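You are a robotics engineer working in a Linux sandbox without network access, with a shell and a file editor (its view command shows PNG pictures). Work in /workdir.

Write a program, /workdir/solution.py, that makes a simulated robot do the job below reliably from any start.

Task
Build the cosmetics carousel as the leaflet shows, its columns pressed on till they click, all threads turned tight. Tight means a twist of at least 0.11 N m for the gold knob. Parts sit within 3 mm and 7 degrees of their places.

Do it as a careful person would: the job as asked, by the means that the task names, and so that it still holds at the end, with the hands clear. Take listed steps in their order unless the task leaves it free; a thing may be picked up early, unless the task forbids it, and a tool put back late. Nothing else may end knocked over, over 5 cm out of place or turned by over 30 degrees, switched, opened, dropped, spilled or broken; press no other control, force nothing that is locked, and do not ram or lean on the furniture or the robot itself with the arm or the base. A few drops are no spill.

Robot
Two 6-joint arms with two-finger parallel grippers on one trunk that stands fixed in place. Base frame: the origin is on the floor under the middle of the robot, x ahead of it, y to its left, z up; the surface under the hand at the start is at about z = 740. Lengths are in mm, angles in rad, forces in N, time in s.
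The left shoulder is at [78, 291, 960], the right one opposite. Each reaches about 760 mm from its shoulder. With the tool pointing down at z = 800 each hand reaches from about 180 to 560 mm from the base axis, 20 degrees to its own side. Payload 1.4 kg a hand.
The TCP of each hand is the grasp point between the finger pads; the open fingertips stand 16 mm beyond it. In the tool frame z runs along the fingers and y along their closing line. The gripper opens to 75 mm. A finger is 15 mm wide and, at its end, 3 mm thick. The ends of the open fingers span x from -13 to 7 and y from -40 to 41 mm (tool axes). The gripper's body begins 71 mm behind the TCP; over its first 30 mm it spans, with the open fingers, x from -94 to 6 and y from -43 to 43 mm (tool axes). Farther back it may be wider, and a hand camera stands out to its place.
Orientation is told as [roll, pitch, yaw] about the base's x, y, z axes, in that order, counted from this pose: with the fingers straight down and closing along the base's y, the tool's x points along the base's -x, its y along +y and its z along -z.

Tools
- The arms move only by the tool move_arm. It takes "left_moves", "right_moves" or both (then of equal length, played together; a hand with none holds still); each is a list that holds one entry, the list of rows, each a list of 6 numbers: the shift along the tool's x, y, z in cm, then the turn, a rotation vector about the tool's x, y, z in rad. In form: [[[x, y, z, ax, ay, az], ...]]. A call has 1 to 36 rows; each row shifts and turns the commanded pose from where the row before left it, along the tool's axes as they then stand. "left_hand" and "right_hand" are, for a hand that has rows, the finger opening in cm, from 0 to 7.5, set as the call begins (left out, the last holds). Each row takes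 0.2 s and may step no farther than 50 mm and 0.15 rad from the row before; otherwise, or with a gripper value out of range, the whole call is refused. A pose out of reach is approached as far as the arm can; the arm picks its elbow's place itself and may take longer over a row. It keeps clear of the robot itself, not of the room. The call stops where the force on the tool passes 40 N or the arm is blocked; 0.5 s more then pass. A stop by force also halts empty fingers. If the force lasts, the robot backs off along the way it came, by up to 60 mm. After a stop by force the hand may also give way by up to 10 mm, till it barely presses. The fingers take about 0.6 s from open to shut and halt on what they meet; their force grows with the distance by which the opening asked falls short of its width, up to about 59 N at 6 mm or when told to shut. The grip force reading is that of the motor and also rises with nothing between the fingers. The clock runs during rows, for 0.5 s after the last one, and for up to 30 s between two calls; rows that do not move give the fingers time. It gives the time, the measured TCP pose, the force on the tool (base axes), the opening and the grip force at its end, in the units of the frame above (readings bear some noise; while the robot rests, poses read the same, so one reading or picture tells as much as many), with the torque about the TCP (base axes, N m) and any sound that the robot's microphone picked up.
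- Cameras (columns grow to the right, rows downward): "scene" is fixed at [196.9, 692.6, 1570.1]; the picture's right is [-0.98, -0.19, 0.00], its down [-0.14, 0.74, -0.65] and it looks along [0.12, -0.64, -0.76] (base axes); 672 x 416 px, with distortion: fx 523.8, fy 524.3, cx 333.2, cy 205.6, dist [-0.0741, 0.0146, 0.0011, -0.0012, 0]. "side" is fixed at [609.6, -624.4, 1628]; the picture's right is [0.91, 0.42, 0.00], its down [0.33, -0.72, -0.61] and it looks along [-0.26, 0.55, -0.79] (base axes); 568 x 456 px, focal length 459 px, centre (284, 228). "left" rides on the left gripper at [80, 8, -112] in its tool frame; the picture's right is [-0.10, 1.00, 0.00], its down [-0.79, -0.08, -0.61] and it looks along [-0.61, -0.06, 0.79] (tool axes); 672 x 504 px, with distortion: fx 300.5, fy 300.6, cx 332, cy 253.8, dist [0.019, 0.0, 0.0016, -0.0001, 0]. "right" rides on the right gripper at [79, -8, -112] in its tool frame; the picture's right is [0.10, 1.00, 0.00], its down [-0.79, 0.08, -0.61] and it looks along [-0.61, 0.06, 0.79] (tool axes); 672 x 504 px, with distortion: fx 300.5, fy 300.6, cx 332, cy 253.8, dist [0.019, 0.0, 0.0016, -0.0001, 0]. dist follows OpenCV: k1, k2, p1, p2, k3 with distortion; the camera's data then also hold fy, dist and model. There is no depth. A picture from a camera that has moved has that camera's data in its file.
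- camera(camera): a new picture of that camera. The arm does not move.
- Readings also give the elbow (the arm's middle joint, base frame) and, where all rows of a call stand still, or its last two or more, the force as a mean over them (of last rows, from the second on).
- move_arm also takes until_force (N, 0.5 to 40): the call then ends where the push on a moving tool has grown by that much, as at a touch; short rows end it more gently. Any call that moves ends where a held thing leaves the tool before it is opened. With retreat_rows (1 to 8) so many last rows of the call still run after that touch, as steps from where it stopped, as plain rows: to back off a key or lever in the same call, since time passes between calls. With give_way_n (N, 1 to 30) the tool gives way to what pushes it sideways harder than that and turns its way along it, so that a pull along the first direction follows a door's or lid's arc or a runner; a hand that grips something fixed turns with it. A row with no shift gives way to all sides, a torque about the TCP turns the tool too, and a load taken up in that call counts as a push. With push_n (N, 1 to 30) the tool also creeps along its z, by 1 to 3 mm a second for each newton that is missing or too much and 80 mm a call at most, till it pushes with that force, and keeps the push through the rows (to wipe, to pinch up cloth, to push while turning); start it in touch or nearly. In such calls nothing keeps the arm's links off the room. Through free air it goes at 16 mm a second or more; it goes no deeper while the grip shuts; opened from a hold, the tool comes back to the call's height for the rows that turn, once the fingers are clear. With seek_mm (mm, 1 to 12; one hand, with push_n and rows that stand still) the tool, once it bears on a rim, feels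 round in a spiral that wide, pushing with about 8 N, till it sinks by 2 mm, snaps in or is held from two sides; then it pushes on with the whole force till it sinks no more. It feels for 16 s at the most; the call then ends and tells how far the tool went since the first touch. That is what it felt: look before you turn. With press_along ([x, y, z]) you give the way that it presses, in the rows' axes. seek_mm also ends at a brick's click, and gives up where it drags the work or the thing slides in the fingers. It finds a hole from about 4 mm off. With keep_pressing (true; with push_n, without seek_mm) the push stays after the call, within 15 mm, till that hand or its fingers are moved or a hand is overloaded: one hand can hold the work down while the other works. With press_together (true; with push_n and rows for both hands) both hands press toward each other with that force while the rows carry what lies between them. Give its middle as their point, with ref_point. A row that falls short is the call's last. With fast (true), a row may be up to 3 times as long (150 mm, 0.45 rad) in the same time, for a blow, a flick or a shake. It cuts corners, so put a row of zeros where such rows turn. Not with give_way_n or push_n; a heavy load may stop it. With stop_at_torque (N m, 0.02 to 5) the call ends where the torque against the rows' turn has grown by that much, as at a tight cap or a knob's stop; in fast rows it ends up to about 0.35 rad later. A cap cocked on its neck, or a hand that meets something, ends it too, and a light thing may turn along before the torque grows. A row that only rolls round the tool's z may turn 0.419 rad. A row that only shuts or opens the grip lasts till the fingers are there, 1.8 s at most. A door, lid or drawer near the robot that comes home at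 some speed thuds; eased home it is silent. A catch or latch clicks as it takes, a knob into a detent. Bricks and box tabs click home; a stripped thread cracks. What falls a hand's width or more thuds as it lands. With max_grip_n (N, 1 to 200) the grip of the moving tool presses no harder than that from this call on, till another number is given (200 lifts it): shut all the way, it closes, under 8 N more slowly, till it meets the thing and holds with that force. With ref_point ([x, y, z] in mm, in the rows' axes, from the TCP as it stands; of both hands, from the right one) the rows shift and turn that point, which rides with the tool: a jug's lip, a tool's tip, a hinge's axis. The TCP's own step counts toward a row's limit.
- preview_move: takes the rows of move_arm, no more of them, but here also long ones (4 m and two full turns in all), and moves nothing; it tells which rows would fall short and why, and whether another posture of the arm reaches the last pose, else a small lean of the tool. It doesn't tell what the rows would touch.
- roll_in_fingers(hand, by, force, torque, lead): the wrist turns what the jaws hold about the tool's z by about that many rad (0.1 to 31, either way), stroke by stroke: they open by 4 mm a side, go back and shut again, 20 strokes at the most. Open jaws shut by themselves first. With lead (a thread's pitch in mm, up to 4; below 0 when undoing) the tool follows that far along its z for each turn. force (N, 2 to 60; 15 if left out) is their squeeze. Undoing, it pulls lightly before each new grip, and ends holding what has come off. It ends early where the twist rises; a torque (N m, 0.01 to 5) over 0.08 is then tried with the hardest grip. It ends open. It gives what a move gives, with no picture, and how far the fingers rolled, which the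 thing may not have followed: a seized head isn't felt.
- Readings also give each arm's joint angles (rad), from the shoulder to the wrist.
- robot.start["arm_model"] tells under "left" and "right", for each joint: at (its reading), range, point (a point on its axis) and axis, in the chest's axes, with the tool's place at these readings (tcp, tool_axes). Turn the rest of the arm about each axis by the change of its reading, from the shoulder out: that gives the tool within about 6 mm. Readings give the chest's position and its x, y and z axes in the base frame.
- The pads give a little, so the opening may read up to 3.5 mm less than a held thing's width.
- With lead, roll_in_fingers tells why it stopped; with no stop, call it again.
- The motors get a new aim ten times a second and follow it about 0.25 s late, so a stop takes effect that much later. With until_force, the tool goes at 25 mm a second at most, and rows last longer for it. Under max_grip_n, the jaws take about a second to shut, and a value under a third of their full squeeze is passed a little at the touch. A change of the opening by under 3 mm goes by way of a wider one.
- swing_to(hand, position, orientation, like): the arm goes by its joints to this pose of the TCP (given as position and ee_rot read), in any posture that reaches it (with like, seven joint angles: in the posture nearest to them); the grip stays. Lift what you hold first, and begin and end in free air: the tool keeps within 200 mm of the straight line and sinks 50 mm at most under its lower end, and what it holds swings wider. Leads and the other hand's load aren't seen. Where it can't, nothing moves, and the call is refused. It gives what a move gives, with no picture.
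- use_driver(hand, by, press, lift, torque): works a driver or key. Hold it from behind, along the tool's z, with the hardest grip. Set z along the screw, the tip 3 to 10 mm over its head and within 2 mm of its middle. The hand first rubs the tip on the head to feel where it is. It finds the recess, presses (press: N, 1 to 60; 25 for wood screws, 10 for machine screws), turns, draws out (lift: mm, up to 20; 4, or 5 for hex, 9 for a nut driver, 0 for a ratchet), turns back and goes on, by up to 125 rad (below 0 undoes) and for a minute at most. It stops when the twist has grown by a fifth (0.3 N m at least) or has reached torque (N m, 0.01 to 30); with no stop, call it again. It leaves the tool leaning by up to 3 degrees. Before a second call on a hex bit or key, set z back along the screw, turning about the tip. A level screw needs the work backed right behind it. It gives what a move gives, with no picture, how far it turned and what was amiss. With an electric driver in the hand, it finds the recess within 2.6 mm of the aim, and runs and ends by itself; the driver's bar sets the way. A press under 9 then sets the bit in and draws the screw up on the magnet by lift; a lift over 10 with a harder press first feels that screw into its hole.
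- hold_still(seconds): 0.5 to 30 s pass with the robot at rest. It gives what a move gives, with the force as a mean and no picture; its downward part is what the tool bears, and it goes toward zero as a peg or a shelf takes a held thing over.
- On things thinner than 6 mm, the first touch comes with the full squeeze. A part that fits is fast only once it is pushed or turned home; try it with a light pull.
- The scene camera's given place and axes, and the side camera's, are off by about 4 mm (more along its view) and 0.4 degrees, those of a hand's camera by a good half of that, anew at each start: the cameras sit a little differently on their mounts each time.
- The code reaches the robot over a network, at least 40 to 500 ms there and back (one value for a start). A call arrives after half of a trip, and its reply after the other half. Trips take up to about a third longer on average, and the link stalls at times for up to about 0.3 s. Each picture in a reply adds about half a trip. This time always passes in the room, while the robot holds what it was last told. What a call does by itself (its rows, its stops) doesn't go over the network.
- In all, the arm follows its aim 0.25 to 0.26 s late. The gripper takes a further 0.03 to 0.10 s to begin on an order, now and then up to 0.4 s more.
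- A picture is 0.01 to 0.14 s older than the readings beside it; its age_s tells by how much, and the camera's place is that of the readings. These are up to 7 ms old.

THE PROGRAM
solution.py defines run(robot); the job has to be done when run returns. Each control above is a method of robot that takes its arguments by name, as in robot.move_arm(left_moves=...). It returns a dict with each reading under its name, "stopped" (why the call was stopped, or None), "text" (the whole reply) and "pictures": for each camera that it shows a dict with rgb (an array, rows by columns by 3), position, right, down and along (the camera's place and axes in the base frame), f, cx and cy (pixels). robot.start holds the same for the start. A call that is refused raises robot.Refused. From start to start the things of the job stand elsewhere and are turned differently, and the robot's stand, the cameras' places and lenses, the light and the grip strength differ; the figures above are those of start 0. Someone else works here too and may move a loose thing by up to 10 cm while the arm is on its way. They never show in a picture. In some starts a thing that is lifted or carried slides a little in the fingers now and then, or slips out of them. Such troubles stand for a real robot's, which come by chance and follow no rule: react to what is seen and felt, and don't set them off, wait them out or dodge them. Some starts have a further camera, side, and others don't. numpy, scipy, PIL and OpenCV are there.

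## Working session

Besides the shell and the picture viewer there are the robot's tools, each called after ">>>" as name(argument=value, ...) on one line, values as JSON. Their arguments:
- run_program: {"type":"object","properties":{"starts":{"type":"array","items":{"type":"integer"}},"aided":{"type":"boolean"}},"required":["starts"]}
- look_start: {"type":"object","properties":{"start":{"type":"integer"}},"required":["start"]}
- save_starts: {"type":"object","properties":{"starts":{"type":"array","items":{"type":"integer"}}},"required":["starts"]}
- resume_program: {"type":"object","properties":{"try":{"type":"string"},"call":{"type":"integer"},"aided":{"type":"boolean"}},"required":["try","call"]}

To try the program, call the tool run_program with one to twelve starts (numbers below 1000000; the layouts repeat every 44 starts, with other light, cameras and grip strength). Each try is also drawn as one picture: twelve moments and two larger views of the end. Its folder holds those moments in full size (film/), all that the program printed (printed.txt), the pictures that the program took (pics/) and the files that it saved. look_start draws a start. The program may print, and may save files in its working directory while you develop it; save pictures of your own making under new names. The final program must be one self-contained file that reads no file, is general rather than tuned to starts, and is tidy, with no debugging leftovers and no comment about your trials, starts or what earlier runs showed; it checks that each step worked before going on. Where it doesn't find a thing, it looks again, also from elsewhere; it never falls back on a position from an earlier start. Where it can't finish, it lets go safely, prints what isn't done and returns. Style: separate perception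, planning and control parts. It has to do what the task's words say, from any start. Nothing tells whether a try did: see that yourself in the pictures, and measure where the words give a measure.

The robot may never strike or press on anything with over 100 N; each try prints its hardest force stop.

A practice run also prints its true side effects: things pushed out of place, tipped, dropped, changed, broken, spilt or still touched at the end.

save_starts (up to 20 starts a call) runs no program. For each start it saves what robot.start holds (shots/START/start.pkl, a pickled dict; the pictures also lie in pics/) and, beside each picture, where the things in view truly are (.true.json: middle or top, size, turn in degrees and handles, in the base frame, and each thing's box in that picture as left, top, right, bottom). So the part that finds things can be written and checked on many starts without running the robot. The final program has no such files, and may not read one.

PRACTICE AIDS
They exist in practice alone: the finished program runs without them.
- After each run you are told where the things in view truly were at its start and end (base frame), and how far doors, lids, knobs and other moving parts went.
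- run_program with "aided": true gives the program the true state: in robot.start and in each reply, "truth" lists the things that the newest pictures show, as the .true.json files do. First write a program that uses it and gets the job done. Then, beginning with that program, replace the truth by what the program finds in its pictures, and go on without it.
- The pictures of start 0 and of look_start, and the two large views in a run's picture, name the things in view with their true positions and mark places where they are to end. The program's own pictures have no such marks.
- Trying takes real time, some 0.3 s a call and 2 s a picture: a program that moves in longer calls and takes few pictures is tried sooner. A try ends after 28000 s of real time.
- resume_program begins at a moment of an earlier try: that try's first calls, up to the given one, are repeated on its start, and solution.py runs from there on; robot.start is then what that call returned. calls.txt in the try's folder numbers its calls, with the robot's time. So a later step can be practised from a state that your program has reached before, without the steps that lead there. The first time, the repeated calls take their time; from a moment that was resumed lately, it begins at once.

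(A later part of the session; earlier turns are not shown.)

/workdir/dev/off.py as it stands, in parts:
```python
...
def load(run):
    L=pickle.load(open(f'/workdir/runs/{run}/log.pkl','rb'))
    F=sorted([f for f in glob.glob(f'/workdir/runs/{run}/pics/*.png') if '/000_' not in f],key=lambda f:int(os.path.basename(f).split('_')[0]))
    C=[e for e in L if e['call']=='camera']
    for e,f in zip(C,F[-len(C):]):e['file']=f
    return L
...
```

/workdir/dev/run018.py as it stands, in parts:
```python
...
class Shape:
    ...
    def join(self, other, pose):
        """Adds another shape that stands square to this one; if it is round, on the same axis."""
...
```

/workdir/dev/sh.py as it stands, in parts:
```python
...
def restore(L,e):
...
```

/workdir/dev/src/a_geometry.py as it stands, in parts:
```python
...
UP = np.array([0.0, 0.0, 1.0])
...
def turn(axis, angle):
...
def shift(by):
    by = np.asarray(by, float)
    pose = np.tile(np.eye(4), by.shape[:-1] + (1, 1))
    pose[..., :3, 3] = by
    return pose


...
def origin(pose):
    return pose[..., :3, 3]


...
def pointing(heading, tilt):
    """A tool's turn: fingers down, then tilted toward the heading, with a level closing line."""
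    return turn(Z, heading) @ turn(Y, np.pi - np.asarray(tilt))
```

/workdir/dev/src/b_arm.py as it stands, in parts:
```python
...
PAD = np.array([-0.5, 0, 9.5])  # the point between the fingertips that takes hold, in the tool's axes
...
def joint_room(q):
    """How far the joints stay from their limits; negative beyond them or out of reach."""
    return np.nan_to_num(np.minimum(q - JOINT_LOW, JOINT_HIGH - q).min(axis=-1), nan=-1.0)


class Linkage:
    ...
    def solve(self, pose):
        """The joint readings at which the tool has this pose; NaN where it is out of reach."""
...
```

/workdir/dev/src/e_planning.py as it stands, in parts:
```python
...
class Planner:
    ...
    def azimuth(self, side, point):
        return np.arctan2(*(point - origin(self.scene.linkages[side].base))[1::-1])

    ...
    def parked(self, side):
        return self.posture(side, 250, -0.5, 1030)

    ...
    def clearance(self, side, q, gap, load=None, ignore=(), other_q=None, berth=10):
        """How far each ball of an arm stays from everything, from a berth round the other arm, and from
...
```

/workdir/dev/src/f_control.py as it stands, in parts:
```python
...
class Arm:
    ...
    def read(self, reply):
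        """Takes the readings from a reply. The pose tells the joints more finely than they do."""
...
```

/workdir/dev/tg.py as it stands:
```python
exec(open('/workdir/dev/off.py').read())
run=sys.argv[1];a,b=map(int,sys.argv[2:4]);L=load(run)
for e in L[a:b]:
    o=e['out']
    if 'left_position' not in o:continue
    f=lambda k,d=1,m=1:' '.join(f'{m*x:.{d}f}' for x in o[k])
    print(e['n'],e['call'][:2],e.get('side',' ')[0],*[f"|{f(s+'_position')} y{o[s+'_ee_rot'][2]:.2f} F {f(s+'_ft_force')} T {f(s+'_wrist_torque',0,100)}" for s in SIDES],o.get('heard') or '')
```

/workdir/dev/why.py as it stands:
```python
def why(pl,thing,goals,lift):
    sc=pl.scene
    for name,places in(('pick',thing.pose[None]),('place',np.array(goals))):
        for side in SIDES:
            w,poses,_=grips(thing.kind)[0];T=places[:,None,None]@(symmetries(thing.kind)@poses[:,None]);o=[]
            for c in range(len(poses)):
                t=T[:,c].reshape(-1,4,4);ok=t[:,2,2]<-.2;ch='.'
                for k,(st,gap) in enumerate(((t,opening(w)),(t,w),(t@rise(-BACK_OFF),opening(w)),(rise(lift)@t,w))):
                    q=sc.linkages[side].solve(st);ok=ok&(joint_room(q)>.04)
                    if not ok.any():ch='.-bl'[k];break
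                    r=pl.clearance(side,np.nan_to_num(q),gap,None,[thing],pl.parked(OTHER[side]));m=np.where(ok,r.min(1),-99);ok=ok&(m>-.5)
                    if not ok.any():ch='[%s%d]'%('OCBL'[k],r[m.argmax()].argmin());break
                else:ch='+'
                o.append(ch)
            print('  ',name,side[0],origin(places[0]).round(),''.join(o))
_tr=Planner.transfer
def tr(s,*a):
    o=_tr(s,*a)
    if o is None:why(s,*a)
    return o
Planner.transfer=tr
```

```bash
cd /workdir; cat > dev/k22.py <<'E'
exec(open('/workdir/dev/sh.py').read().split("if __name__")[0])
run='021_start17622';L=load(run)
e=[e for e in L if 'state' in e and e['n']>=64][0];job=restore(L,e);sc=job.scene;pl=job.planner;k=sc.things[19]
print(k.pose, 'mat',sc.mat[1],sc.mat[0].corners.max(0),[origin(l.base) for l in sc.linkages.values()])
side='right';az=pl.azimuth(side,origin(k.pose))
for roll in (0,.15,.3,.45,.6,-.15,-.3,-.45,-.6):
  for high in (0,3.5):
    o=[]
    for tilt in np.arange(45,68,1.875):
        best=(-99,)
        for h in az+np.arange(-.5,.51,.05):
            T=shift(origin(k.pose)+(19+high)*UP)@pointing(h,np.radians(tilt))@shift(-PAD)@turn(Z,roll)
            q=sc.linkages[side].solve(T)
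            if joint_room(q)>0.0:
                r=pl.clearance(side,q,44,None,[k],pl.parked('left'))
                if r.min()>best[0]:best=(r.min(),r.argmin(),joint_room(q),h-az)
        o.append('%d:'%tilt+('-' if len(best)==1 else '%.0f[%d]%.2f'%best[:3]))
    print(roll,high,' '.join(o))
E
python dev/k22.py; python dev/tg.py 021_start17622 66 72
```

```text
[[   0.95    0.31    0.    754.61]
 [  -0.31    0.95   -0.   -119.49]
 [  -0.      0.      1.    747.94]
 [   0.      0.      0.      1.  ]] mat [[   1.     0.     0.   579. ]
 [   0.     1.     0.  -154.5]
 [   0.     0.     1.     0. ]
 [   0.     0.     0.     1. ]] [178.  359.5 748. ] [array([ 53.51, 298.48, 958.08]), array([  63.18, -299.51,  955.66])]
0 0 45:- 46:- 48:- 50:- 52:- 54:- 56:-14[31]0.07 58:-19[31]0.05 60:-24[31]0.14 61:-15[32]0.03 63:-20[32]0.48 65:-25[32]0.51 67:-30[32]0.56
0 3.5 45:- 46:- 48:- 50:- 52:- 54:- 56:-12[31]0.08 58:-15[31]0.06 60:-20[31]0.14 61:-12[31]0.04 63:-17[32]0.19 65:-22[32]0.52 67:-27[32]0.56
0.15 0 45:- 46:- 48:- 50:- 52:- 54:- 56:-14[32]0.09 58:-19[32]0.08 60:-20[32]0.14 61:-16[32]0.17 63:-21[32]0.43 65:-26[32]0.04 67:-31[32]0.42
0.15 3.5 45:- 46:- 48:- 50:- 52:- 54:- 56:-10[32]0.09 58:-15[32]0.08 60:-20[32]0.14 61:-12[32]0.04 63:-17[32]0.28 65:-22[32]0.05 67:-27[32]0.43
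0.3 0 45:- 46:- 48:- 50:- 52:- 54:- 56:-12[32]0.19 58:-7[32]0.10 60:-9[32]0.24 61:-14[32]0.33 63:-19[32]0.44 65:-24[32]0.10 67:-29[32]0.03
0.3 3.5 45:- 46:- 48:- 50:- 52:- 54:- 56:-9[32]0.19 58:-6[32]0.10 60:-6[32]0.16 61:-11[32]0.33 63:-16[32]0.44 65:-21[32]0.55 67:-26[32]0.05
0.45 0 45:- 46:- 48:- 50:- 52:- 54:-4[32]0.03 56:2[49]0.05 58:-1[32]0.22 60:-6[32]0.36 61:-11[32]0.45 63:-16[32]0.51 65:-21[32]0.59 67:-26[32]0.12
0.45 3.5 45:- 46:- 48:- 50:- 52:- 54:-1[32]0.04 56:6[49]0.06 58:2[32]0.22 60:-3[32]0.36 61:-7[32]0.43 63:-12[32]0.51 65:-17[32]0.56 67:-22[32]0.64
0.6 0 45:- 46:- 48:- 50:- 52:- 54:0[49]0.18 56:-0[49]0.29 58:-0[49]0.36 60:-1[32]0.44 61:-6[32]0.50 63:-11[32]0.56 65:-16[32]0.61 67:-21[32]0.65
0.6 3.5 45:- 46:- 48:- 50:- 52:- 54:4[49]0.18 56:3[49]0.27 58:3[49]0.37 60:2[32]0.44 61:-3[32]0.50 63:-8[32]0.57 65:-12[32]0.61 67:-17[32]0.65
-0.15 0 45:- 46:- 48:- 50:- 52:- 54:- 56:-14[31]0.02 58:-15[31]0.06 60:-11[31]0.14 61:-16[31]0.32 63:-21[31]0.46 65:-26[31]0.55 67:-31[31]0.60
-0.15 3.5 45:- 46:- 48:- 50:- 52:- 54:- 56:-10[31]0.02 58:-13[31]0.07 60:-7[31]0.14 61:-12[31]0.26 63:-17[31]0.39 65:-22[31]0.55 67:-27[31]0.60
-0.3 0 45:- 46:- 48:- 50:- 52:- 54:- 56:-7[31]0.07 58:-4[31]0.18 60:-9[31]0.29 61:-14[31]0.41 63:-19[31]0.49 65:-24[31]0.56 67:-29[31]0.61
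-0.3 3.5 45:- 46:- 48:- 50:- 52:- 54:- 56:-5[31]0.08 58:-1[31]0.10 60:-6[31]0.29 61:-11[31]0.41 63:-16[31]0.47 65:-21[31]0.57 67:-26[31]0.62
-0.45 0 45:- 46:- 48:- 50:- 52:- 54:2[31]0.03 56:2[33]0.05 58:-1[31]0.30 60:-6[31]0.41 61:-11[31]0.47 63:-16[31]0.54 65:-21[31]0.58 67:-26[31]0.55
-0.45 3.5 45:- 46:- 48:- 50:- 52:- 54:5[31]0.03 56:6[33]0.06 58:2[31]0.30 60:-3[31]0.39 61:-7[31]0.47 63:-12[31]0.53 65:-17[31]0.59 67:-22[31]0.63
-0.6 0 45:- 46:- 48:- 50:- 52:- 54:0[33]0.09 56:-0[33]0.13 58:-0[33]0.19 60:-1[31]0.46 61:-6[31]0.52 63:-11[31]0.57 65:-16[31]0.61 67:-21[31]0.62
-0.6 3.5 45:- 46:- 48:- 50:- 52:- 54:4[33]0.09 56:3[33]0.00 58:3[33]0.19 60:2[31]0.45 61:-3[31]0.52 63:-8[31]0.57 65:-12[31]0.62 67:-17[31]0.65
66 mo r |278.8 419.9 1030.3 y0.50 F -0.3 -0.2 0.8 T 2 2 -1 |711.9 -132.5 805.4 y1.33 F -0.5 -0.7 1.0 T -2 6 4 
68 mo r |278.8 419.9 1030.3 y0.50 F 0.9 0.1 -0.1 T -3 -3 0 |746.0 -117.7 783.1 y1.33 F -2.5 0.8 -0.2 T -1 -1 -2 
69 mo   |278.8 419.9 1030.3 y0.50 F -0.4 -0.1 -0.5 T -2 -2 -4 |749.6 -116.8 787.3 y1.36 F -1.2 0.0 0.2 T 3 -7 -1 
70 mo   |278.8 419.9 1030.3 y0.50 F 0.1 0.4 -0.5 T -4 2 -1 |749.4 -117.6 786.0 y1.35 F 4.8 0.9 -0.4 T -1 -2 -2 
71 mo r |278.8 419.9 1030.3 y0.50 F 0.0 0.0 0.3 T 2 0 -2 |714.1 -135.5 803.2 y1.35 F 1.6 0.7 -0.7 T -3 0 0 
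```

```bash
cd /workdir; grep -A6 -H "roll" runs/*/trace.txt | grep -E "TRANSFER|grip \(0" | cut -c1-150; echo; grep -H "TRANSFER gk" runs/01[5-9]*/trace.txt runs/021*/trace.txt | grep -E "7[4-7][0-9]\.\]" | cut -c6-120; ls dev/sur | head -50 | tr '\n' ' '; cat dev/mock.py
```

```text
runs/018_start13222/trace.txt:73 170s TRANSFER gk19 [ 755. -119.  748.] r 27 tilt 56  roll-0.6 via
runs/018_start13222/trace.txt-82 196s   grip (0, 200) 25.9
runs/021_start17622/trace.txt:64 162s TRANSFER gk19 [ 755. -119.  748.] r 27 tilt 56  roll-0.6 via
runs/021_start17622/trace.txt-69 188s   grip (0, 200) 12.8
runs/021_start17622/trace.txt:72 193s TRANSFER gk19 [ 754. -120.  748.] r 27 tilt 56  roll0.6 via
runs/021_start17622/trace.txt-83 238s TRANSFER lc16 [489.  72. 748.] l 22 tilt 23   via

015_start44/trace.txt:436 837s TRANSFER gk19 [ 242. -233.  749.] r 27 tilt 21  
015_start45/trace.txt:440 879s TRANSFER gk19 [447. 123. 748.] l 27 tilt 30  
015_start46/trace.txt:470 1043s TRANSFER gk19 [ 659. -216.  748.] r 27 tilt 35  
015_start48/trace.txt:427 793s TRANSFER gk19 [ 656. -248.  747.] r 27 tilt 37  
015_start50/trace.txt:495 930s TRANSFER gk19 [515.   3. 749.] l 27 tilt 44  
015_start51/trace.txt:391 815s TRANSFER gk19 [443.  81. 748.] r 27 tilt 23  
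015_start51/trace.txt:391 815s TRANSFER gk19 [443.  81. 748.] r 27 tilt 23  
015_start51/trace.txt:391 815s TRANSFER gk19 [443.  81. 748.] r 27 tilt 23  
015_start51/trace.txt:391 815s TRANSFER gk19 [443.  81. 748.] r 27 tilt 23  
015_start51/trace.txt:391 815s TRANSFER gk19 [443.  81. 748.] r 27 tilt 23  
015_start51/trace.txt:391 815s TRANSFER gk19 [443.  81. 748.] r 27 tilt 23  
015_start51/trace.txt:391 815s TRANSFER gk19 [443.  81. 748.] r 27 tilt 23  
015_start52/trace.txt:621 1099s TRANSFER gk19 [ 457. -484.  748.] r 27 tilt 22  
015_start53/trace.txt:412 834s TRANSFER gk19 [ 543. -314.  748.] r 27 tilt 22  
016_start4412/trace.txt:503 1024s TRANSFER gk19 [ 586. -307.  748.] r 27 tilt 22  
016_start4413/trace.txt:451 944s TRANSFER gk19 [633. -19. 748.] l 27 tilt 52  
016_start4417/trace.txt:495 1117s TRANSFER gk19 [ 631. -186.  748.] r 27 tilt 43  
016_start4418/trace.txt:491 1029s TRANSFER gk19 [562. -49. 748.] r 27 tilt 30  
016_start4419/trace.txt:458 1017s TRANSFER gk19 [547.  75. 747.] l 27 tilt 40  
016_start4420/trace.txt:387 770s TRANSFER gk19 [ 583. -210.  748.] r 27 tilt 22  
016_start4437/trace.txt:567 1170s TRANSFER gk19 [627.  30. 748.] l 27 tilt 45  
017_start8814/trace.txt:648 1445s TRANSFER gk19 [ 404. -242.  749.] r 27 tilt 29   
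017_start8816/trace.txt:539 1108s TRANSFER gk19 [ 630. -269.  766.] r 15 tilt 59   via
017_start8816/trace.txt:555 1164s TRANSFER gk19 [ 399. -470.  766.] r 27 tilt 38   
017_start8823/trace.txt:487 1084s TRANSFER gk19 [ 588. -284.  748.] r 27 tilt 27   
017_start8824/trace.txt:550 1125s TRANSFER gk19 [734. -99. 742.] r 27 tilt 51   via
017_start8824/trace.txt:563 1166s TRANSFER gk19 [720. -92. 740.] r 27 tilt 52   
017_start8832/trace.txt:595 1337s TRANSFER gk19 [ 509. -243.  748.] r 27 tilt 45   
018_start13211/trace.txt:506 1035s TRANSFER gk19 [679.   5. 765.] l 15 tilt 55   via
018_start13211/trace.txt:523 1076s TRANSFER gk19 [520. 220. 764.] l 27 tilt 28   
018_start13215/trace.txt:505 1060s TRANSFER gk19 [516.  87. 748.] l 27 tilt 41   
018_start13222/trace.txt:73 170s TRANSFER gk19 [ 755. -119.  748.] r 27 tilt 56  roll-0.6 via
018_start13222/trace.txt:618 1092s TRANSFER gk19 [ 435. -364.  755.] r 27 tilt 16   
018_start13226/trace.txt:574 1031s TRANSFER gk19 [381.  29. 748.] l 27 tilt 45   
018_start13227/trace.txt:754 1314s TRANSFER gk19 [630.  47. 747.] l 27 tilt 43   
018_start13228/trace.txt:536 1060s TRANSFER gk19 [575. -96. 747.] r 27 tilt 36   
018_start13229/trace.txt:600 1076s TRANSFER gk19 [609.  38. 749.] l 27 tilt 53   
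018_start13234/trace.txt:549 1168s TRANSFER gk19 [492. -51. 748.] r 27 tilt 29   
018_start13238/trace.txt:112 243s TRANSFER gk19 [720. -34. 767.] r 15 tilt 57   via
018_start13241/trace.txt:545 966s TRANSFER gk19 [712. -45. 740.] r 27 tilt 51   
018_start13241/trace.txt:555 994s TRANSFER gk19 [714. -42. 740.] r 27 tilt 52   
021_start17622/trace.txt:64 162s TRANSFER gk19 [ 755. -119.  748.] r 27 tilt 56  roll-0.6 via
021_start17622/trace.txt:72 193s TRANSFER gk19 [ 754. -120.  748.] r 27 tilt 56  roll0.6 via
021_start17625/trace.txt:539 1219s TRANSFER gk19 [ 350. -285.  748.] r 27 tilt 21   
021_start17629/trace.txt:265 643s TRANSFER gk19 [608.  39. 748.] l 27 tilt 52   
021_start17630/trace.txt:211 416s TRANSFER gk19 [ 544. -137.  748.] r 27 tilt 26   
021_start17631/trace.txt:230 534s TRANSFER gk19 [ 657. -266.  748.] r 27 tilt 37   
021_start17635/trace.txt:216 486s TRANSFER gk19 [ 311. -122.  748.] r 27 tilt 22   
021_start17636/trace.txt:236 541s TRANSFER gk19 [ 602. -124.  748.] r 27 tilt 30   
021_start17638/trace.txt:54 152s TRANSFER gk19 [713. -36. 766.] r 15 tilt 59   via
021_start17638/trace.txt:335 800s TRANSFER gk19 [ 507. -376.  763.] r 27 tilt 34   
021_start17639/trace.txt:340 673s TRANSFER gk19 [530.  26. 764.] l 27 tilt 27   via
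021_start17639/trace.txt:351 722s TRANSFER gk19 [546.  26. 748.] r 27 tilt 34   
021_start17640/trace.txt:226 468s TRANSFER gk19 [ 405. -162.  749.] r 27 tilt 30   
021_start17642/trace.txt:211 463s TRANSFER gk19 [403. -26. 748.] r 27 tilt 26   
0.sur 011_start0.sur 011_start10.sur 011_start13.sur 011_start16.sur 011_start20.sur 011_start21.sur 011_start26.sur 011_start3.sur 011_start37.sur 011_start38.sur 011_start39.sur 011_start5.sur 1.sur 10.sur 11.sur 12.sur 13.sur 14.sur 15.sur 16.sur 17.sur 18.sur 19.sur 2.sur 20.sur 21.sur 22.sur 23.sur 24.sur 25.sur 26.sur 27.sur 28.sur 29.sur 3.sur 32.sur 34.sur 37.sur 38.sur 39.sur 4.sur 41.sur 5.sur 6.sur 7.sur 8.sur 9.sur exec(open('/workdir/dev/off.py').read())
import traceback
class Fake:
    class Refused(Exception):pass
    def __init__(s,st):
        s.start=st;a={k:Arm(s,k,[]) for k in SIDES};s.q={k:a[k].q for k in a};s.T={k:a[k].nominal.tool(a[k].q) for k in a};s.gap={k:75 for k in a};s.t=0;s.n=0;s.width=0;s.np=0
    def out(s):
        o=dict(stopped=None,clock=s.t,heard="snap")
        for k,q in s.q.items():
            T=Linkage(k).tool(q);g=-SIDES[k];o[k+'_position']=origin(T);o[k+'_ee_rot']=Rotation.from_matrix((T@inverse(pointing(0,0)))[:3,:3]).as_euler('xyz')
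            o[k+'_joint angles']=[g*q[0],q[1],0,q[2],q[3],g*q[4]+QUARTER,g*q[5]];o[k+'_finger_gap']=s.gap[k];o[k+'_ft_force']=[0,0,0];o[k+'_wrist_torque']=[0,0,.2]
        return o
    def move_arm(s,**kw):
        s.n+=1
        for k in SIDES:
            if k+'_hand' in kw:s.gap[k]=kw[k+'_hand']*10 or s.width
            for r in kw.get(k+'_moves',[[]])[0]:
                assert norm(np.array(r[:3]))<=5 and norm(np.array(r[3:]))<=.15,r
                s.T[k]=s.T[k]@twisted(np.eye(4),np.array(r)*np.repeat([10,1],3));a=Linkage(k).solve(s.T[k]);s.t+=.2
                if joint_room(a)<0:print('   aim beyond limits',k,a);continue
                arm=JOB.hands.arms[k];a=a-arm.bearing(a,arm.load*UP);f=arm.friction(a,np.ones(6))
                if not s.frozen:s.q[k]=np.clip(s.q[k],a-f,a+f)
        s.t+=.8;return s.out()
    frozen=False
def look(s,side):
    R.np+=1;s.views[side]=s.views.get(side) or s.scene.view(side,R.start['pictures'][side])
    for t in s.scene.things:t.seen=t.pose is not None;t.misses=0
    return s.views[side]
Hands.look=look
def survey(s):
    sc=s.scene;sc.mat=MAT
    for t,p in zip([t for t in sc.things if not t.base],POSES):
        if p is not None:sc.put(t,p,np.ones(6)*.01)
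    for k in SIDES:s.arms[k].follow([([s.planner.parked(k)],.8)]);s.look(k)
Hands.survey=survey
_t=Hands.clasp
def take(s,t,tr,*a):
    R.width=tr.width-1;OUT.append('@'*(t in s.scene.stack(JOB.foot))+''.join(w[0] for w in t.kind.name.split())+tr.side[0].upper()+'%.0f'%np.degrees(np.pi-lean_of(t.pose@tr.grip))+('>' if tr.stopover is not None else ''));return _t(s,t,tr,*a)
Hands.clasp=take
def sw(s,hand,**k):s.T[hand]=Linkage(hand).tool(s.q[hand]);s.t+=1;s.n+=1;return s.out()
Fake.swing_to=sw
_p=Arm.press
def press(s,*a):R.frozen=True;_p(s,*a)
Arm.press=press
_r=Arm.relax
def relax(s):_r(s);R.frozen=False
Arm.relax=relax
_k=Hands.turn_knob
def tk(s,side,k,*a):k.pose=k.base.pose@rise(KNOB_SEAT);return _k(s,side,k,*a)
Hands.turn_knob=tk
_j=Job.__init__
def ji(s,r):_j(s,r);globals()['JOB']=s
Job.__init__=ji
exec(open('/workdir/dev/why.py').read())
for s in map(int,sys.argv[1:]):
    R=Fake(pickle.load(open(f'/workdir/shots/{s}/start.pkl','rb')));S=pickle.load(open(f'/workdir/dev/sur/{s}.sur','rb'));POSES=S['poses'];MAT=(Shape().box(*S['half'][:2],0,748).done(),S['mat']);OUT=[];t0=time.time()
    try:run(R)
    except Trouble as e:OUT.append(str(e))
    except Exception:traceback.print_exc()
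    print(s,round(time.time()-t0),'cpu',round(R.t),'s',R.n,R.np,' '.join(OUT))
    import resource;print('rss',resource.getrusage(0).ru_maxrss//1024)
```

```bash
cd /workdir; for r in 29 38 39 41 30 31 35 36 40 42; do echo "== $r"; awk '/TRANSFER bp3/{c++} c>=2' runs/021_start176$r/trace.txt | grep -E "KNOB|TOR|TROUBLE|REPLY|TRANSFER" | awk '{if($3=="TOR")printf "%s ",$4; else if($3=="KNOB"){s=$0; sub(/.*KNOB/,"",s); gsub(/ +/," ",s); n=split(s,a," "); printf "| %s%s z%s ; ",a[1],(a[2]=="!"?"!":""),(a[n]=="]"?a[n-1]:a[n])} else {printf "\n%s\n",substr($0,1,110)}}' | grep -v '^$'; echo; done
```

```text
== 29
290 696s TRANSFER bp3 [528. -72. 970.] l 4.4 tilt 90   
297 714s TRANSFER gk19 [528. -72. 997.] r 27 tilt 45   
5 | 1.8 z7.64] ; 3 | 3.6 z7.23] ; 3 | 5.4 z6.98] ; 2 | 7.2 z6.55] ; 5 | 9.0 z6.21] ; 6 | 10.8 z5.82] ; 5 | 12.6 z5.44] ; 6 | 14.4 z5.08] ; 0 | 16.2 z4.65] ; 8 | 18.0 z4.35] ; 4 | 19.8 z3.96] ; 1 | 21.6 z3.61] ; -2 | 23.4 z3.16] ; 3 | 25.2 z2.83] ; -1 | 27.0 z2.42] ; 0 | 28.8 z2.04] ; 2 | 30.6 z1.69] ; 5 | 32.4 z1.31] ; -4 | 34.2 z0.96] ; 3 | 35.4 z0.69] ; 1 6 5 3 1 2 0 4 0 | 37.2 z0.33] ; 3 10 10 19 20 | 38.1 z0.3 ; 
482 1210s TRANSFER gk19 [528. -74. 991.] r 27 tilt 44   

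== 38
360 862s TRANSFER bp3 [573. -18. 970.] l 4.4 tilt 90   
371 886s TRANSFER gk19 [574. -19. 997.] r 27 tilt 60   
5 | 1.6 z7.5 ; 8 | 3.2 z7.12] ; 6 | 4.8 z6.87] ; 1 | 6.4 z6.55] ; -8 | 8.0 z6.26] ; -2 | 9.6 z5.9 ; 0 | 11.2 z5.6 ; 1 | 12.8 z5.23] ; 0 | 14.4 z4.91] ; 0 | 16.0 z4.55] ; 1 | 17.6 z4.31] ; 0 | 19.2 z3.85] ; 2 | 20.8 z3.63] ; 3 | 22.4 z3.26] ; 3 | 24.0 z2.84] ; 2 | 25.6 z2.5 ; 5 | 27.2 z2.26] ; 2 | 28.8 z1.81] ; 4 | 30.4 z1.42] ; -1 | 32.0 z1.13] ; 4 | 33.6 z0.75] ; 4 | 35.2 z0.42] ; 4 1 3 5 4 7 3 4 | 36.8 z-1.05] ; 5 4 1 2 3 9 14 26 | 38.4 z-0.92] ; 20 24 | 38.7 z-0.19] ; 
577 1410s TRANSFER gk19 [570. -17. 991.] r 27 tilt 53   

== 39
381 773s TRANSFER bp3 [ 520. -105.  970.] l 4.4 tilt 90   
388 788s TRANSFER gk19 [ 520. -105.  998.] r 27 tilt 45   
4 | 2.0 z7.65] ; 7 | 4.0 z7.19] ; 2 | 6.0 z6.8 ; 5 | 8.0 z6.35] ; 3 | 10.0 z5.95] ; 3 | 12.0 z5.51] ; 4 | 14.0 z5.12] ; -4 | 16.0 z4.7 ; 0 | 18.0 z4.27] ; -1 | 20.0 z3.9 ; 2 | 22.0 z3.48] ; 1 | 24.0 z3.01] ; -2 | 26.0 z2.59] ; 2 | 28.0 z2.18] ; 1 | 30.0 z1.76] ; -2 | 32.0 z1.31] ; -1 | 34.0 z0.91] ; -1 | 35.5 z0.71] ; -1 1 6 5 3 2 2 2 2 3 | 37.5 z0.2 ; 11 19 19 | 38.0 z-1.17] ; 
554 1183s TRANSFER gk19 [ 519. -106.  990.] r 27 tilt 39   

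== 41
308 609s TRANSFER bp3 [518. -28. 970.] l 4.4 tilt 90   
317 626s TRANSFER gk19 [519. -29. 999.] r 27 tilt 45   
4 | 1.8 z7.5] ; 0 | 3.6 z6.2 ; 2 | 5.4 z6.73] ; 7 | 7.2 z6.49] ; 1 | 9.0 z6.02] ; 0 | 10.8 z5.68] ; 8 | 12.6 z5.37] ; 1 | 14.4 z5.01] ; 5 | 16.2 z4.67] ; 5 | 18.0 z4.28] ; 3 | 19.8 z3.92] ; 4 | 21.6 z3.55] ; 3 | 23.4 z3.17] ; 1 | 25.2 z2.76] ; 4 | 27.0 z2.42] ; 4 | 28.8 z2.03] ; -3 | 30.6 z1.69] ; 1 | 32.4 z1.23] ; 1 | 34.2 z0.88] ; 2 | 35.4 z0.62] ; 4 3 0 8 0 -3 4 -1 5 | 37.2 z0.26] ; 1 8 11 16 19 13 15 1 
490 1051s   REPLY {} stopped in row 7 (right hand): the held thing left the tool; the commanded pose is now th
491 1052s TROUBLE the right arm stopped: stopped in row 7 (right hand): the held thing left the tool; the comm
501 1068s TRANSFER bp3 [517. -28. 971.] l 4.4 tilt 90   
510 1088s TRANSFER gk19 [517. -28. 990.] r 27 tilt 45   
26 22 | 37.5 z-1.57] ; 
534 1132s TRANSFER gk19 [515. -29. 990.] r 27 tilt 41   

== 30
235 461s TRANSFER bp3 [ 390. -139.  971.] l 4.4 tilt 90   
240 473s TRANSFER gk19 [ 390. -139.  998.] r 27 tilt 38   
0 | 2.4 z7.42] ; 4 | 4.8 z6.95] ; 4 | 7.2 z6.5 ; 5 | 9.6 z6.07] ; 4 | 12.0 z5.59] ; 7 | 14.4 z5.18] ; 1 | 16.8 z4.67] ; 1 | 19.2 z4.16] ; 1 | 21.6 z3.66] ; 3 | 24.0 z3.19] ; -1 | 26.4 z2.68] ; 2 | 28.8 z2.18] ; -4 | 31.2 z1.72] ; 1 | 33.6 z1.2 ; 3 | 35.5 z0.75] ; 3 5 0 5 -2 1 0 2 5 10 13 20 | 37.9 z0.26] ; 20 21 | 38.2 z0.99] ; 
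385 842s TRANSFER gk19 [ 389. -138.  991.] r 27 tilt 23   

== 31
254 584s TRANSFER bp3 [501. -85. 971.] l 4.4 tilt 90   
264 606s TRANSFER gk19 [501. -85. 998.] r 27 tilt 38   
5 | 1.8 z7.41] ; 8 | 3.6 z7.02] ; 7 | 5.4 z6.69] ; -3 | 7.2 z6.26] ; 3 | 9.0 z5.93] ; 4 | 10.8 z5.51] ; 4 | 12.6 z5.09] ; 3 | 14.4 z4.73] ; -1 | 16.2 z4.32] ; 3 | 18.0 z3.91] ; 2 | 19.8 z3.53] ; -1 | 21.6 z3.16] ; -2 | 23.4 z2.82] ; 2 | 25.2 z2.39] ; -2 | 27.0 z2.04] ; 0 | 28.8 z1.73] ; 0 | 30.6 z1.27] ; 4 | 32.4 z0.95] ; -1 | 34.2 z0.52] ; 5 | 35.4 z0.49] ; 2 0 4 6 -1 -2 -1 3 2 | 37.2 z0.03] ; 3 12 24 16 33 18 | 38.2 z0.11] ; 
446 1071s TRANSFER gk19 [500. -85. 991.] r 27 tilt 39   

== 35
243 544s TRANSFER bp3 [ 425. -192.  971.] l 4.4 tilt 90   
253 564s TRANSFER gk19 [ 425. -192.  998.] r 27 tilt 30   
2 | 2.4 z7.09] ; 3 | 4.8 z6.6 ; 0 | 7.2 z5.99] ; 5 | 9.6 z5.44] ; 5 | 12.0 z4.96] ; 5 | 14.4 z4.37] ; 2 | 16.8 z3.83] ; 5 | 19.2 z3.36] ; 2 | 21.6 z2.87] ; 2 | 24.0 z2.42] ; 4 | 26.4 z2.02] ; -1 | 28.8 z1.56] ; 5 | 31.2 z1.11] ; -2 | 33.6 z0.66] ; 4 | 35.5 z0.42] ; 3 2 0 -1 -1 4 4 4 5 7 16 19 | 37.9 z-0.12] ; 24 24 | 38.2 z0.1 ; 
398 961s TRANSFER gk19 [ 424. -193.  991.] r 27 tilt 26   

== 36
264 594s TRANSFER bp3 [ 465. -183.  970.] l 4.4 tilt 90   
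273 613s TRANSFER gk19 [ 464. -183.  998.] r 27 tilt 38   
1 | 2.2 z7.29] ; 8 | 4.4 z6.77] ; 6 | 6.6 z6.33] ; 2 | 8.8 z5.8 ; 4 | 11.0 z5.29] ; 2 | 13.2 z4.81] ; 6 | 15.4 z4.32] ; 3 | 17.6 z3.81] ; 3 | 19.8 z3.34] ; 3 | 22.0 z2.9 ; 0 | 24.2 z2.41] ; -3 | 26.4 z1.91] ; -2 | 28.6 z1.47] ; 1 | 30.8 z1.06] ; 3 | 33.0 z0.61] ; -1 | 35.2 z0.2 ; 4 4 3 3 2 -1 -3 0 8 4 8 | 37.4 z-0.28] ; 13 19 25 | 37.9 z0.37] ; 
425 1008s TRANSFER gk19 [ 464. -182.  991.] r 27 tilt 30   

== 40
256 526s TRANSFER bp3 [432. -54. 971.] l 4.4 tilt 90   
264 542s TRANSFER gk19 [432. -54. 997.] r 27 tilt 30   
3 | 2.2 z7.26] ; 3 | 4.4 z6.71] ; 0 | 6.6 z6.27] ; 3 | 8.8 z5.81] ; 0 | 11.0 z5.34] ; 2 | 13.2 z4.9] ; 6 | 15.4 z4.47] ; 1 | 17.6 z3.95] ; 1 | 19.8 z3.53] ; 0 | 22.0 z3.15] ; -1 | 24.2 z2.76] ; 1 | 26.4 z2.32] ; -1 | 28.6 z1.88] ; 2 | 30.8 z1.49] ; 0 | 33.0 z1.02] ; 5 | 35.2 z0.61] ; 4 3 5 1 0 0 1 2 1 0 5 | 37.4 z0.15] ; 9 15 21 21 | 38.1 z0.13] ; 
421 929s TRANSFER gk19 [431. -57. 991.] r 27 tilt 31   
443 973s TROUBLE not seen in place: brush plate

== 42
241 522s TRANSFER bp3 [ 444. -167.  971.] l 4.4 tilt 90   
250 541s TRANSFER gk19 [ 444. -167.  998.] r 27 tilt 38   
0 | 2.4 z7.44] ; 2 | 4.8 z6.98] ; 4 | 7.2 z6.53] ; 3 | 9.6 z6.08] ; 1 | 12.0 z5.63] ; 4 | 14.4 z5.1 ; 1 | 16.8 z4.66] ; 1 | 19.2 z4.19] ; 2 | 21.6 z3.69] ; 4 | 24.0 z3.21] ; 1 | 26.4 z2.75] ; 2 | 28.8 z2.25] ; -1 | 31.2 z1.77] ; 0 | 33.6 z1.27] ; 3 | 35.5 z0.86] ; 5 2 6 5 4 -2 3 -1 5 11 12 19 | 37.9 z0.23] ; 24 18 | 38.2 z0.2 ; 
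397 944s TRANSFER gk19 [ 445. -169.  991.] r 27 tilt 27   
```

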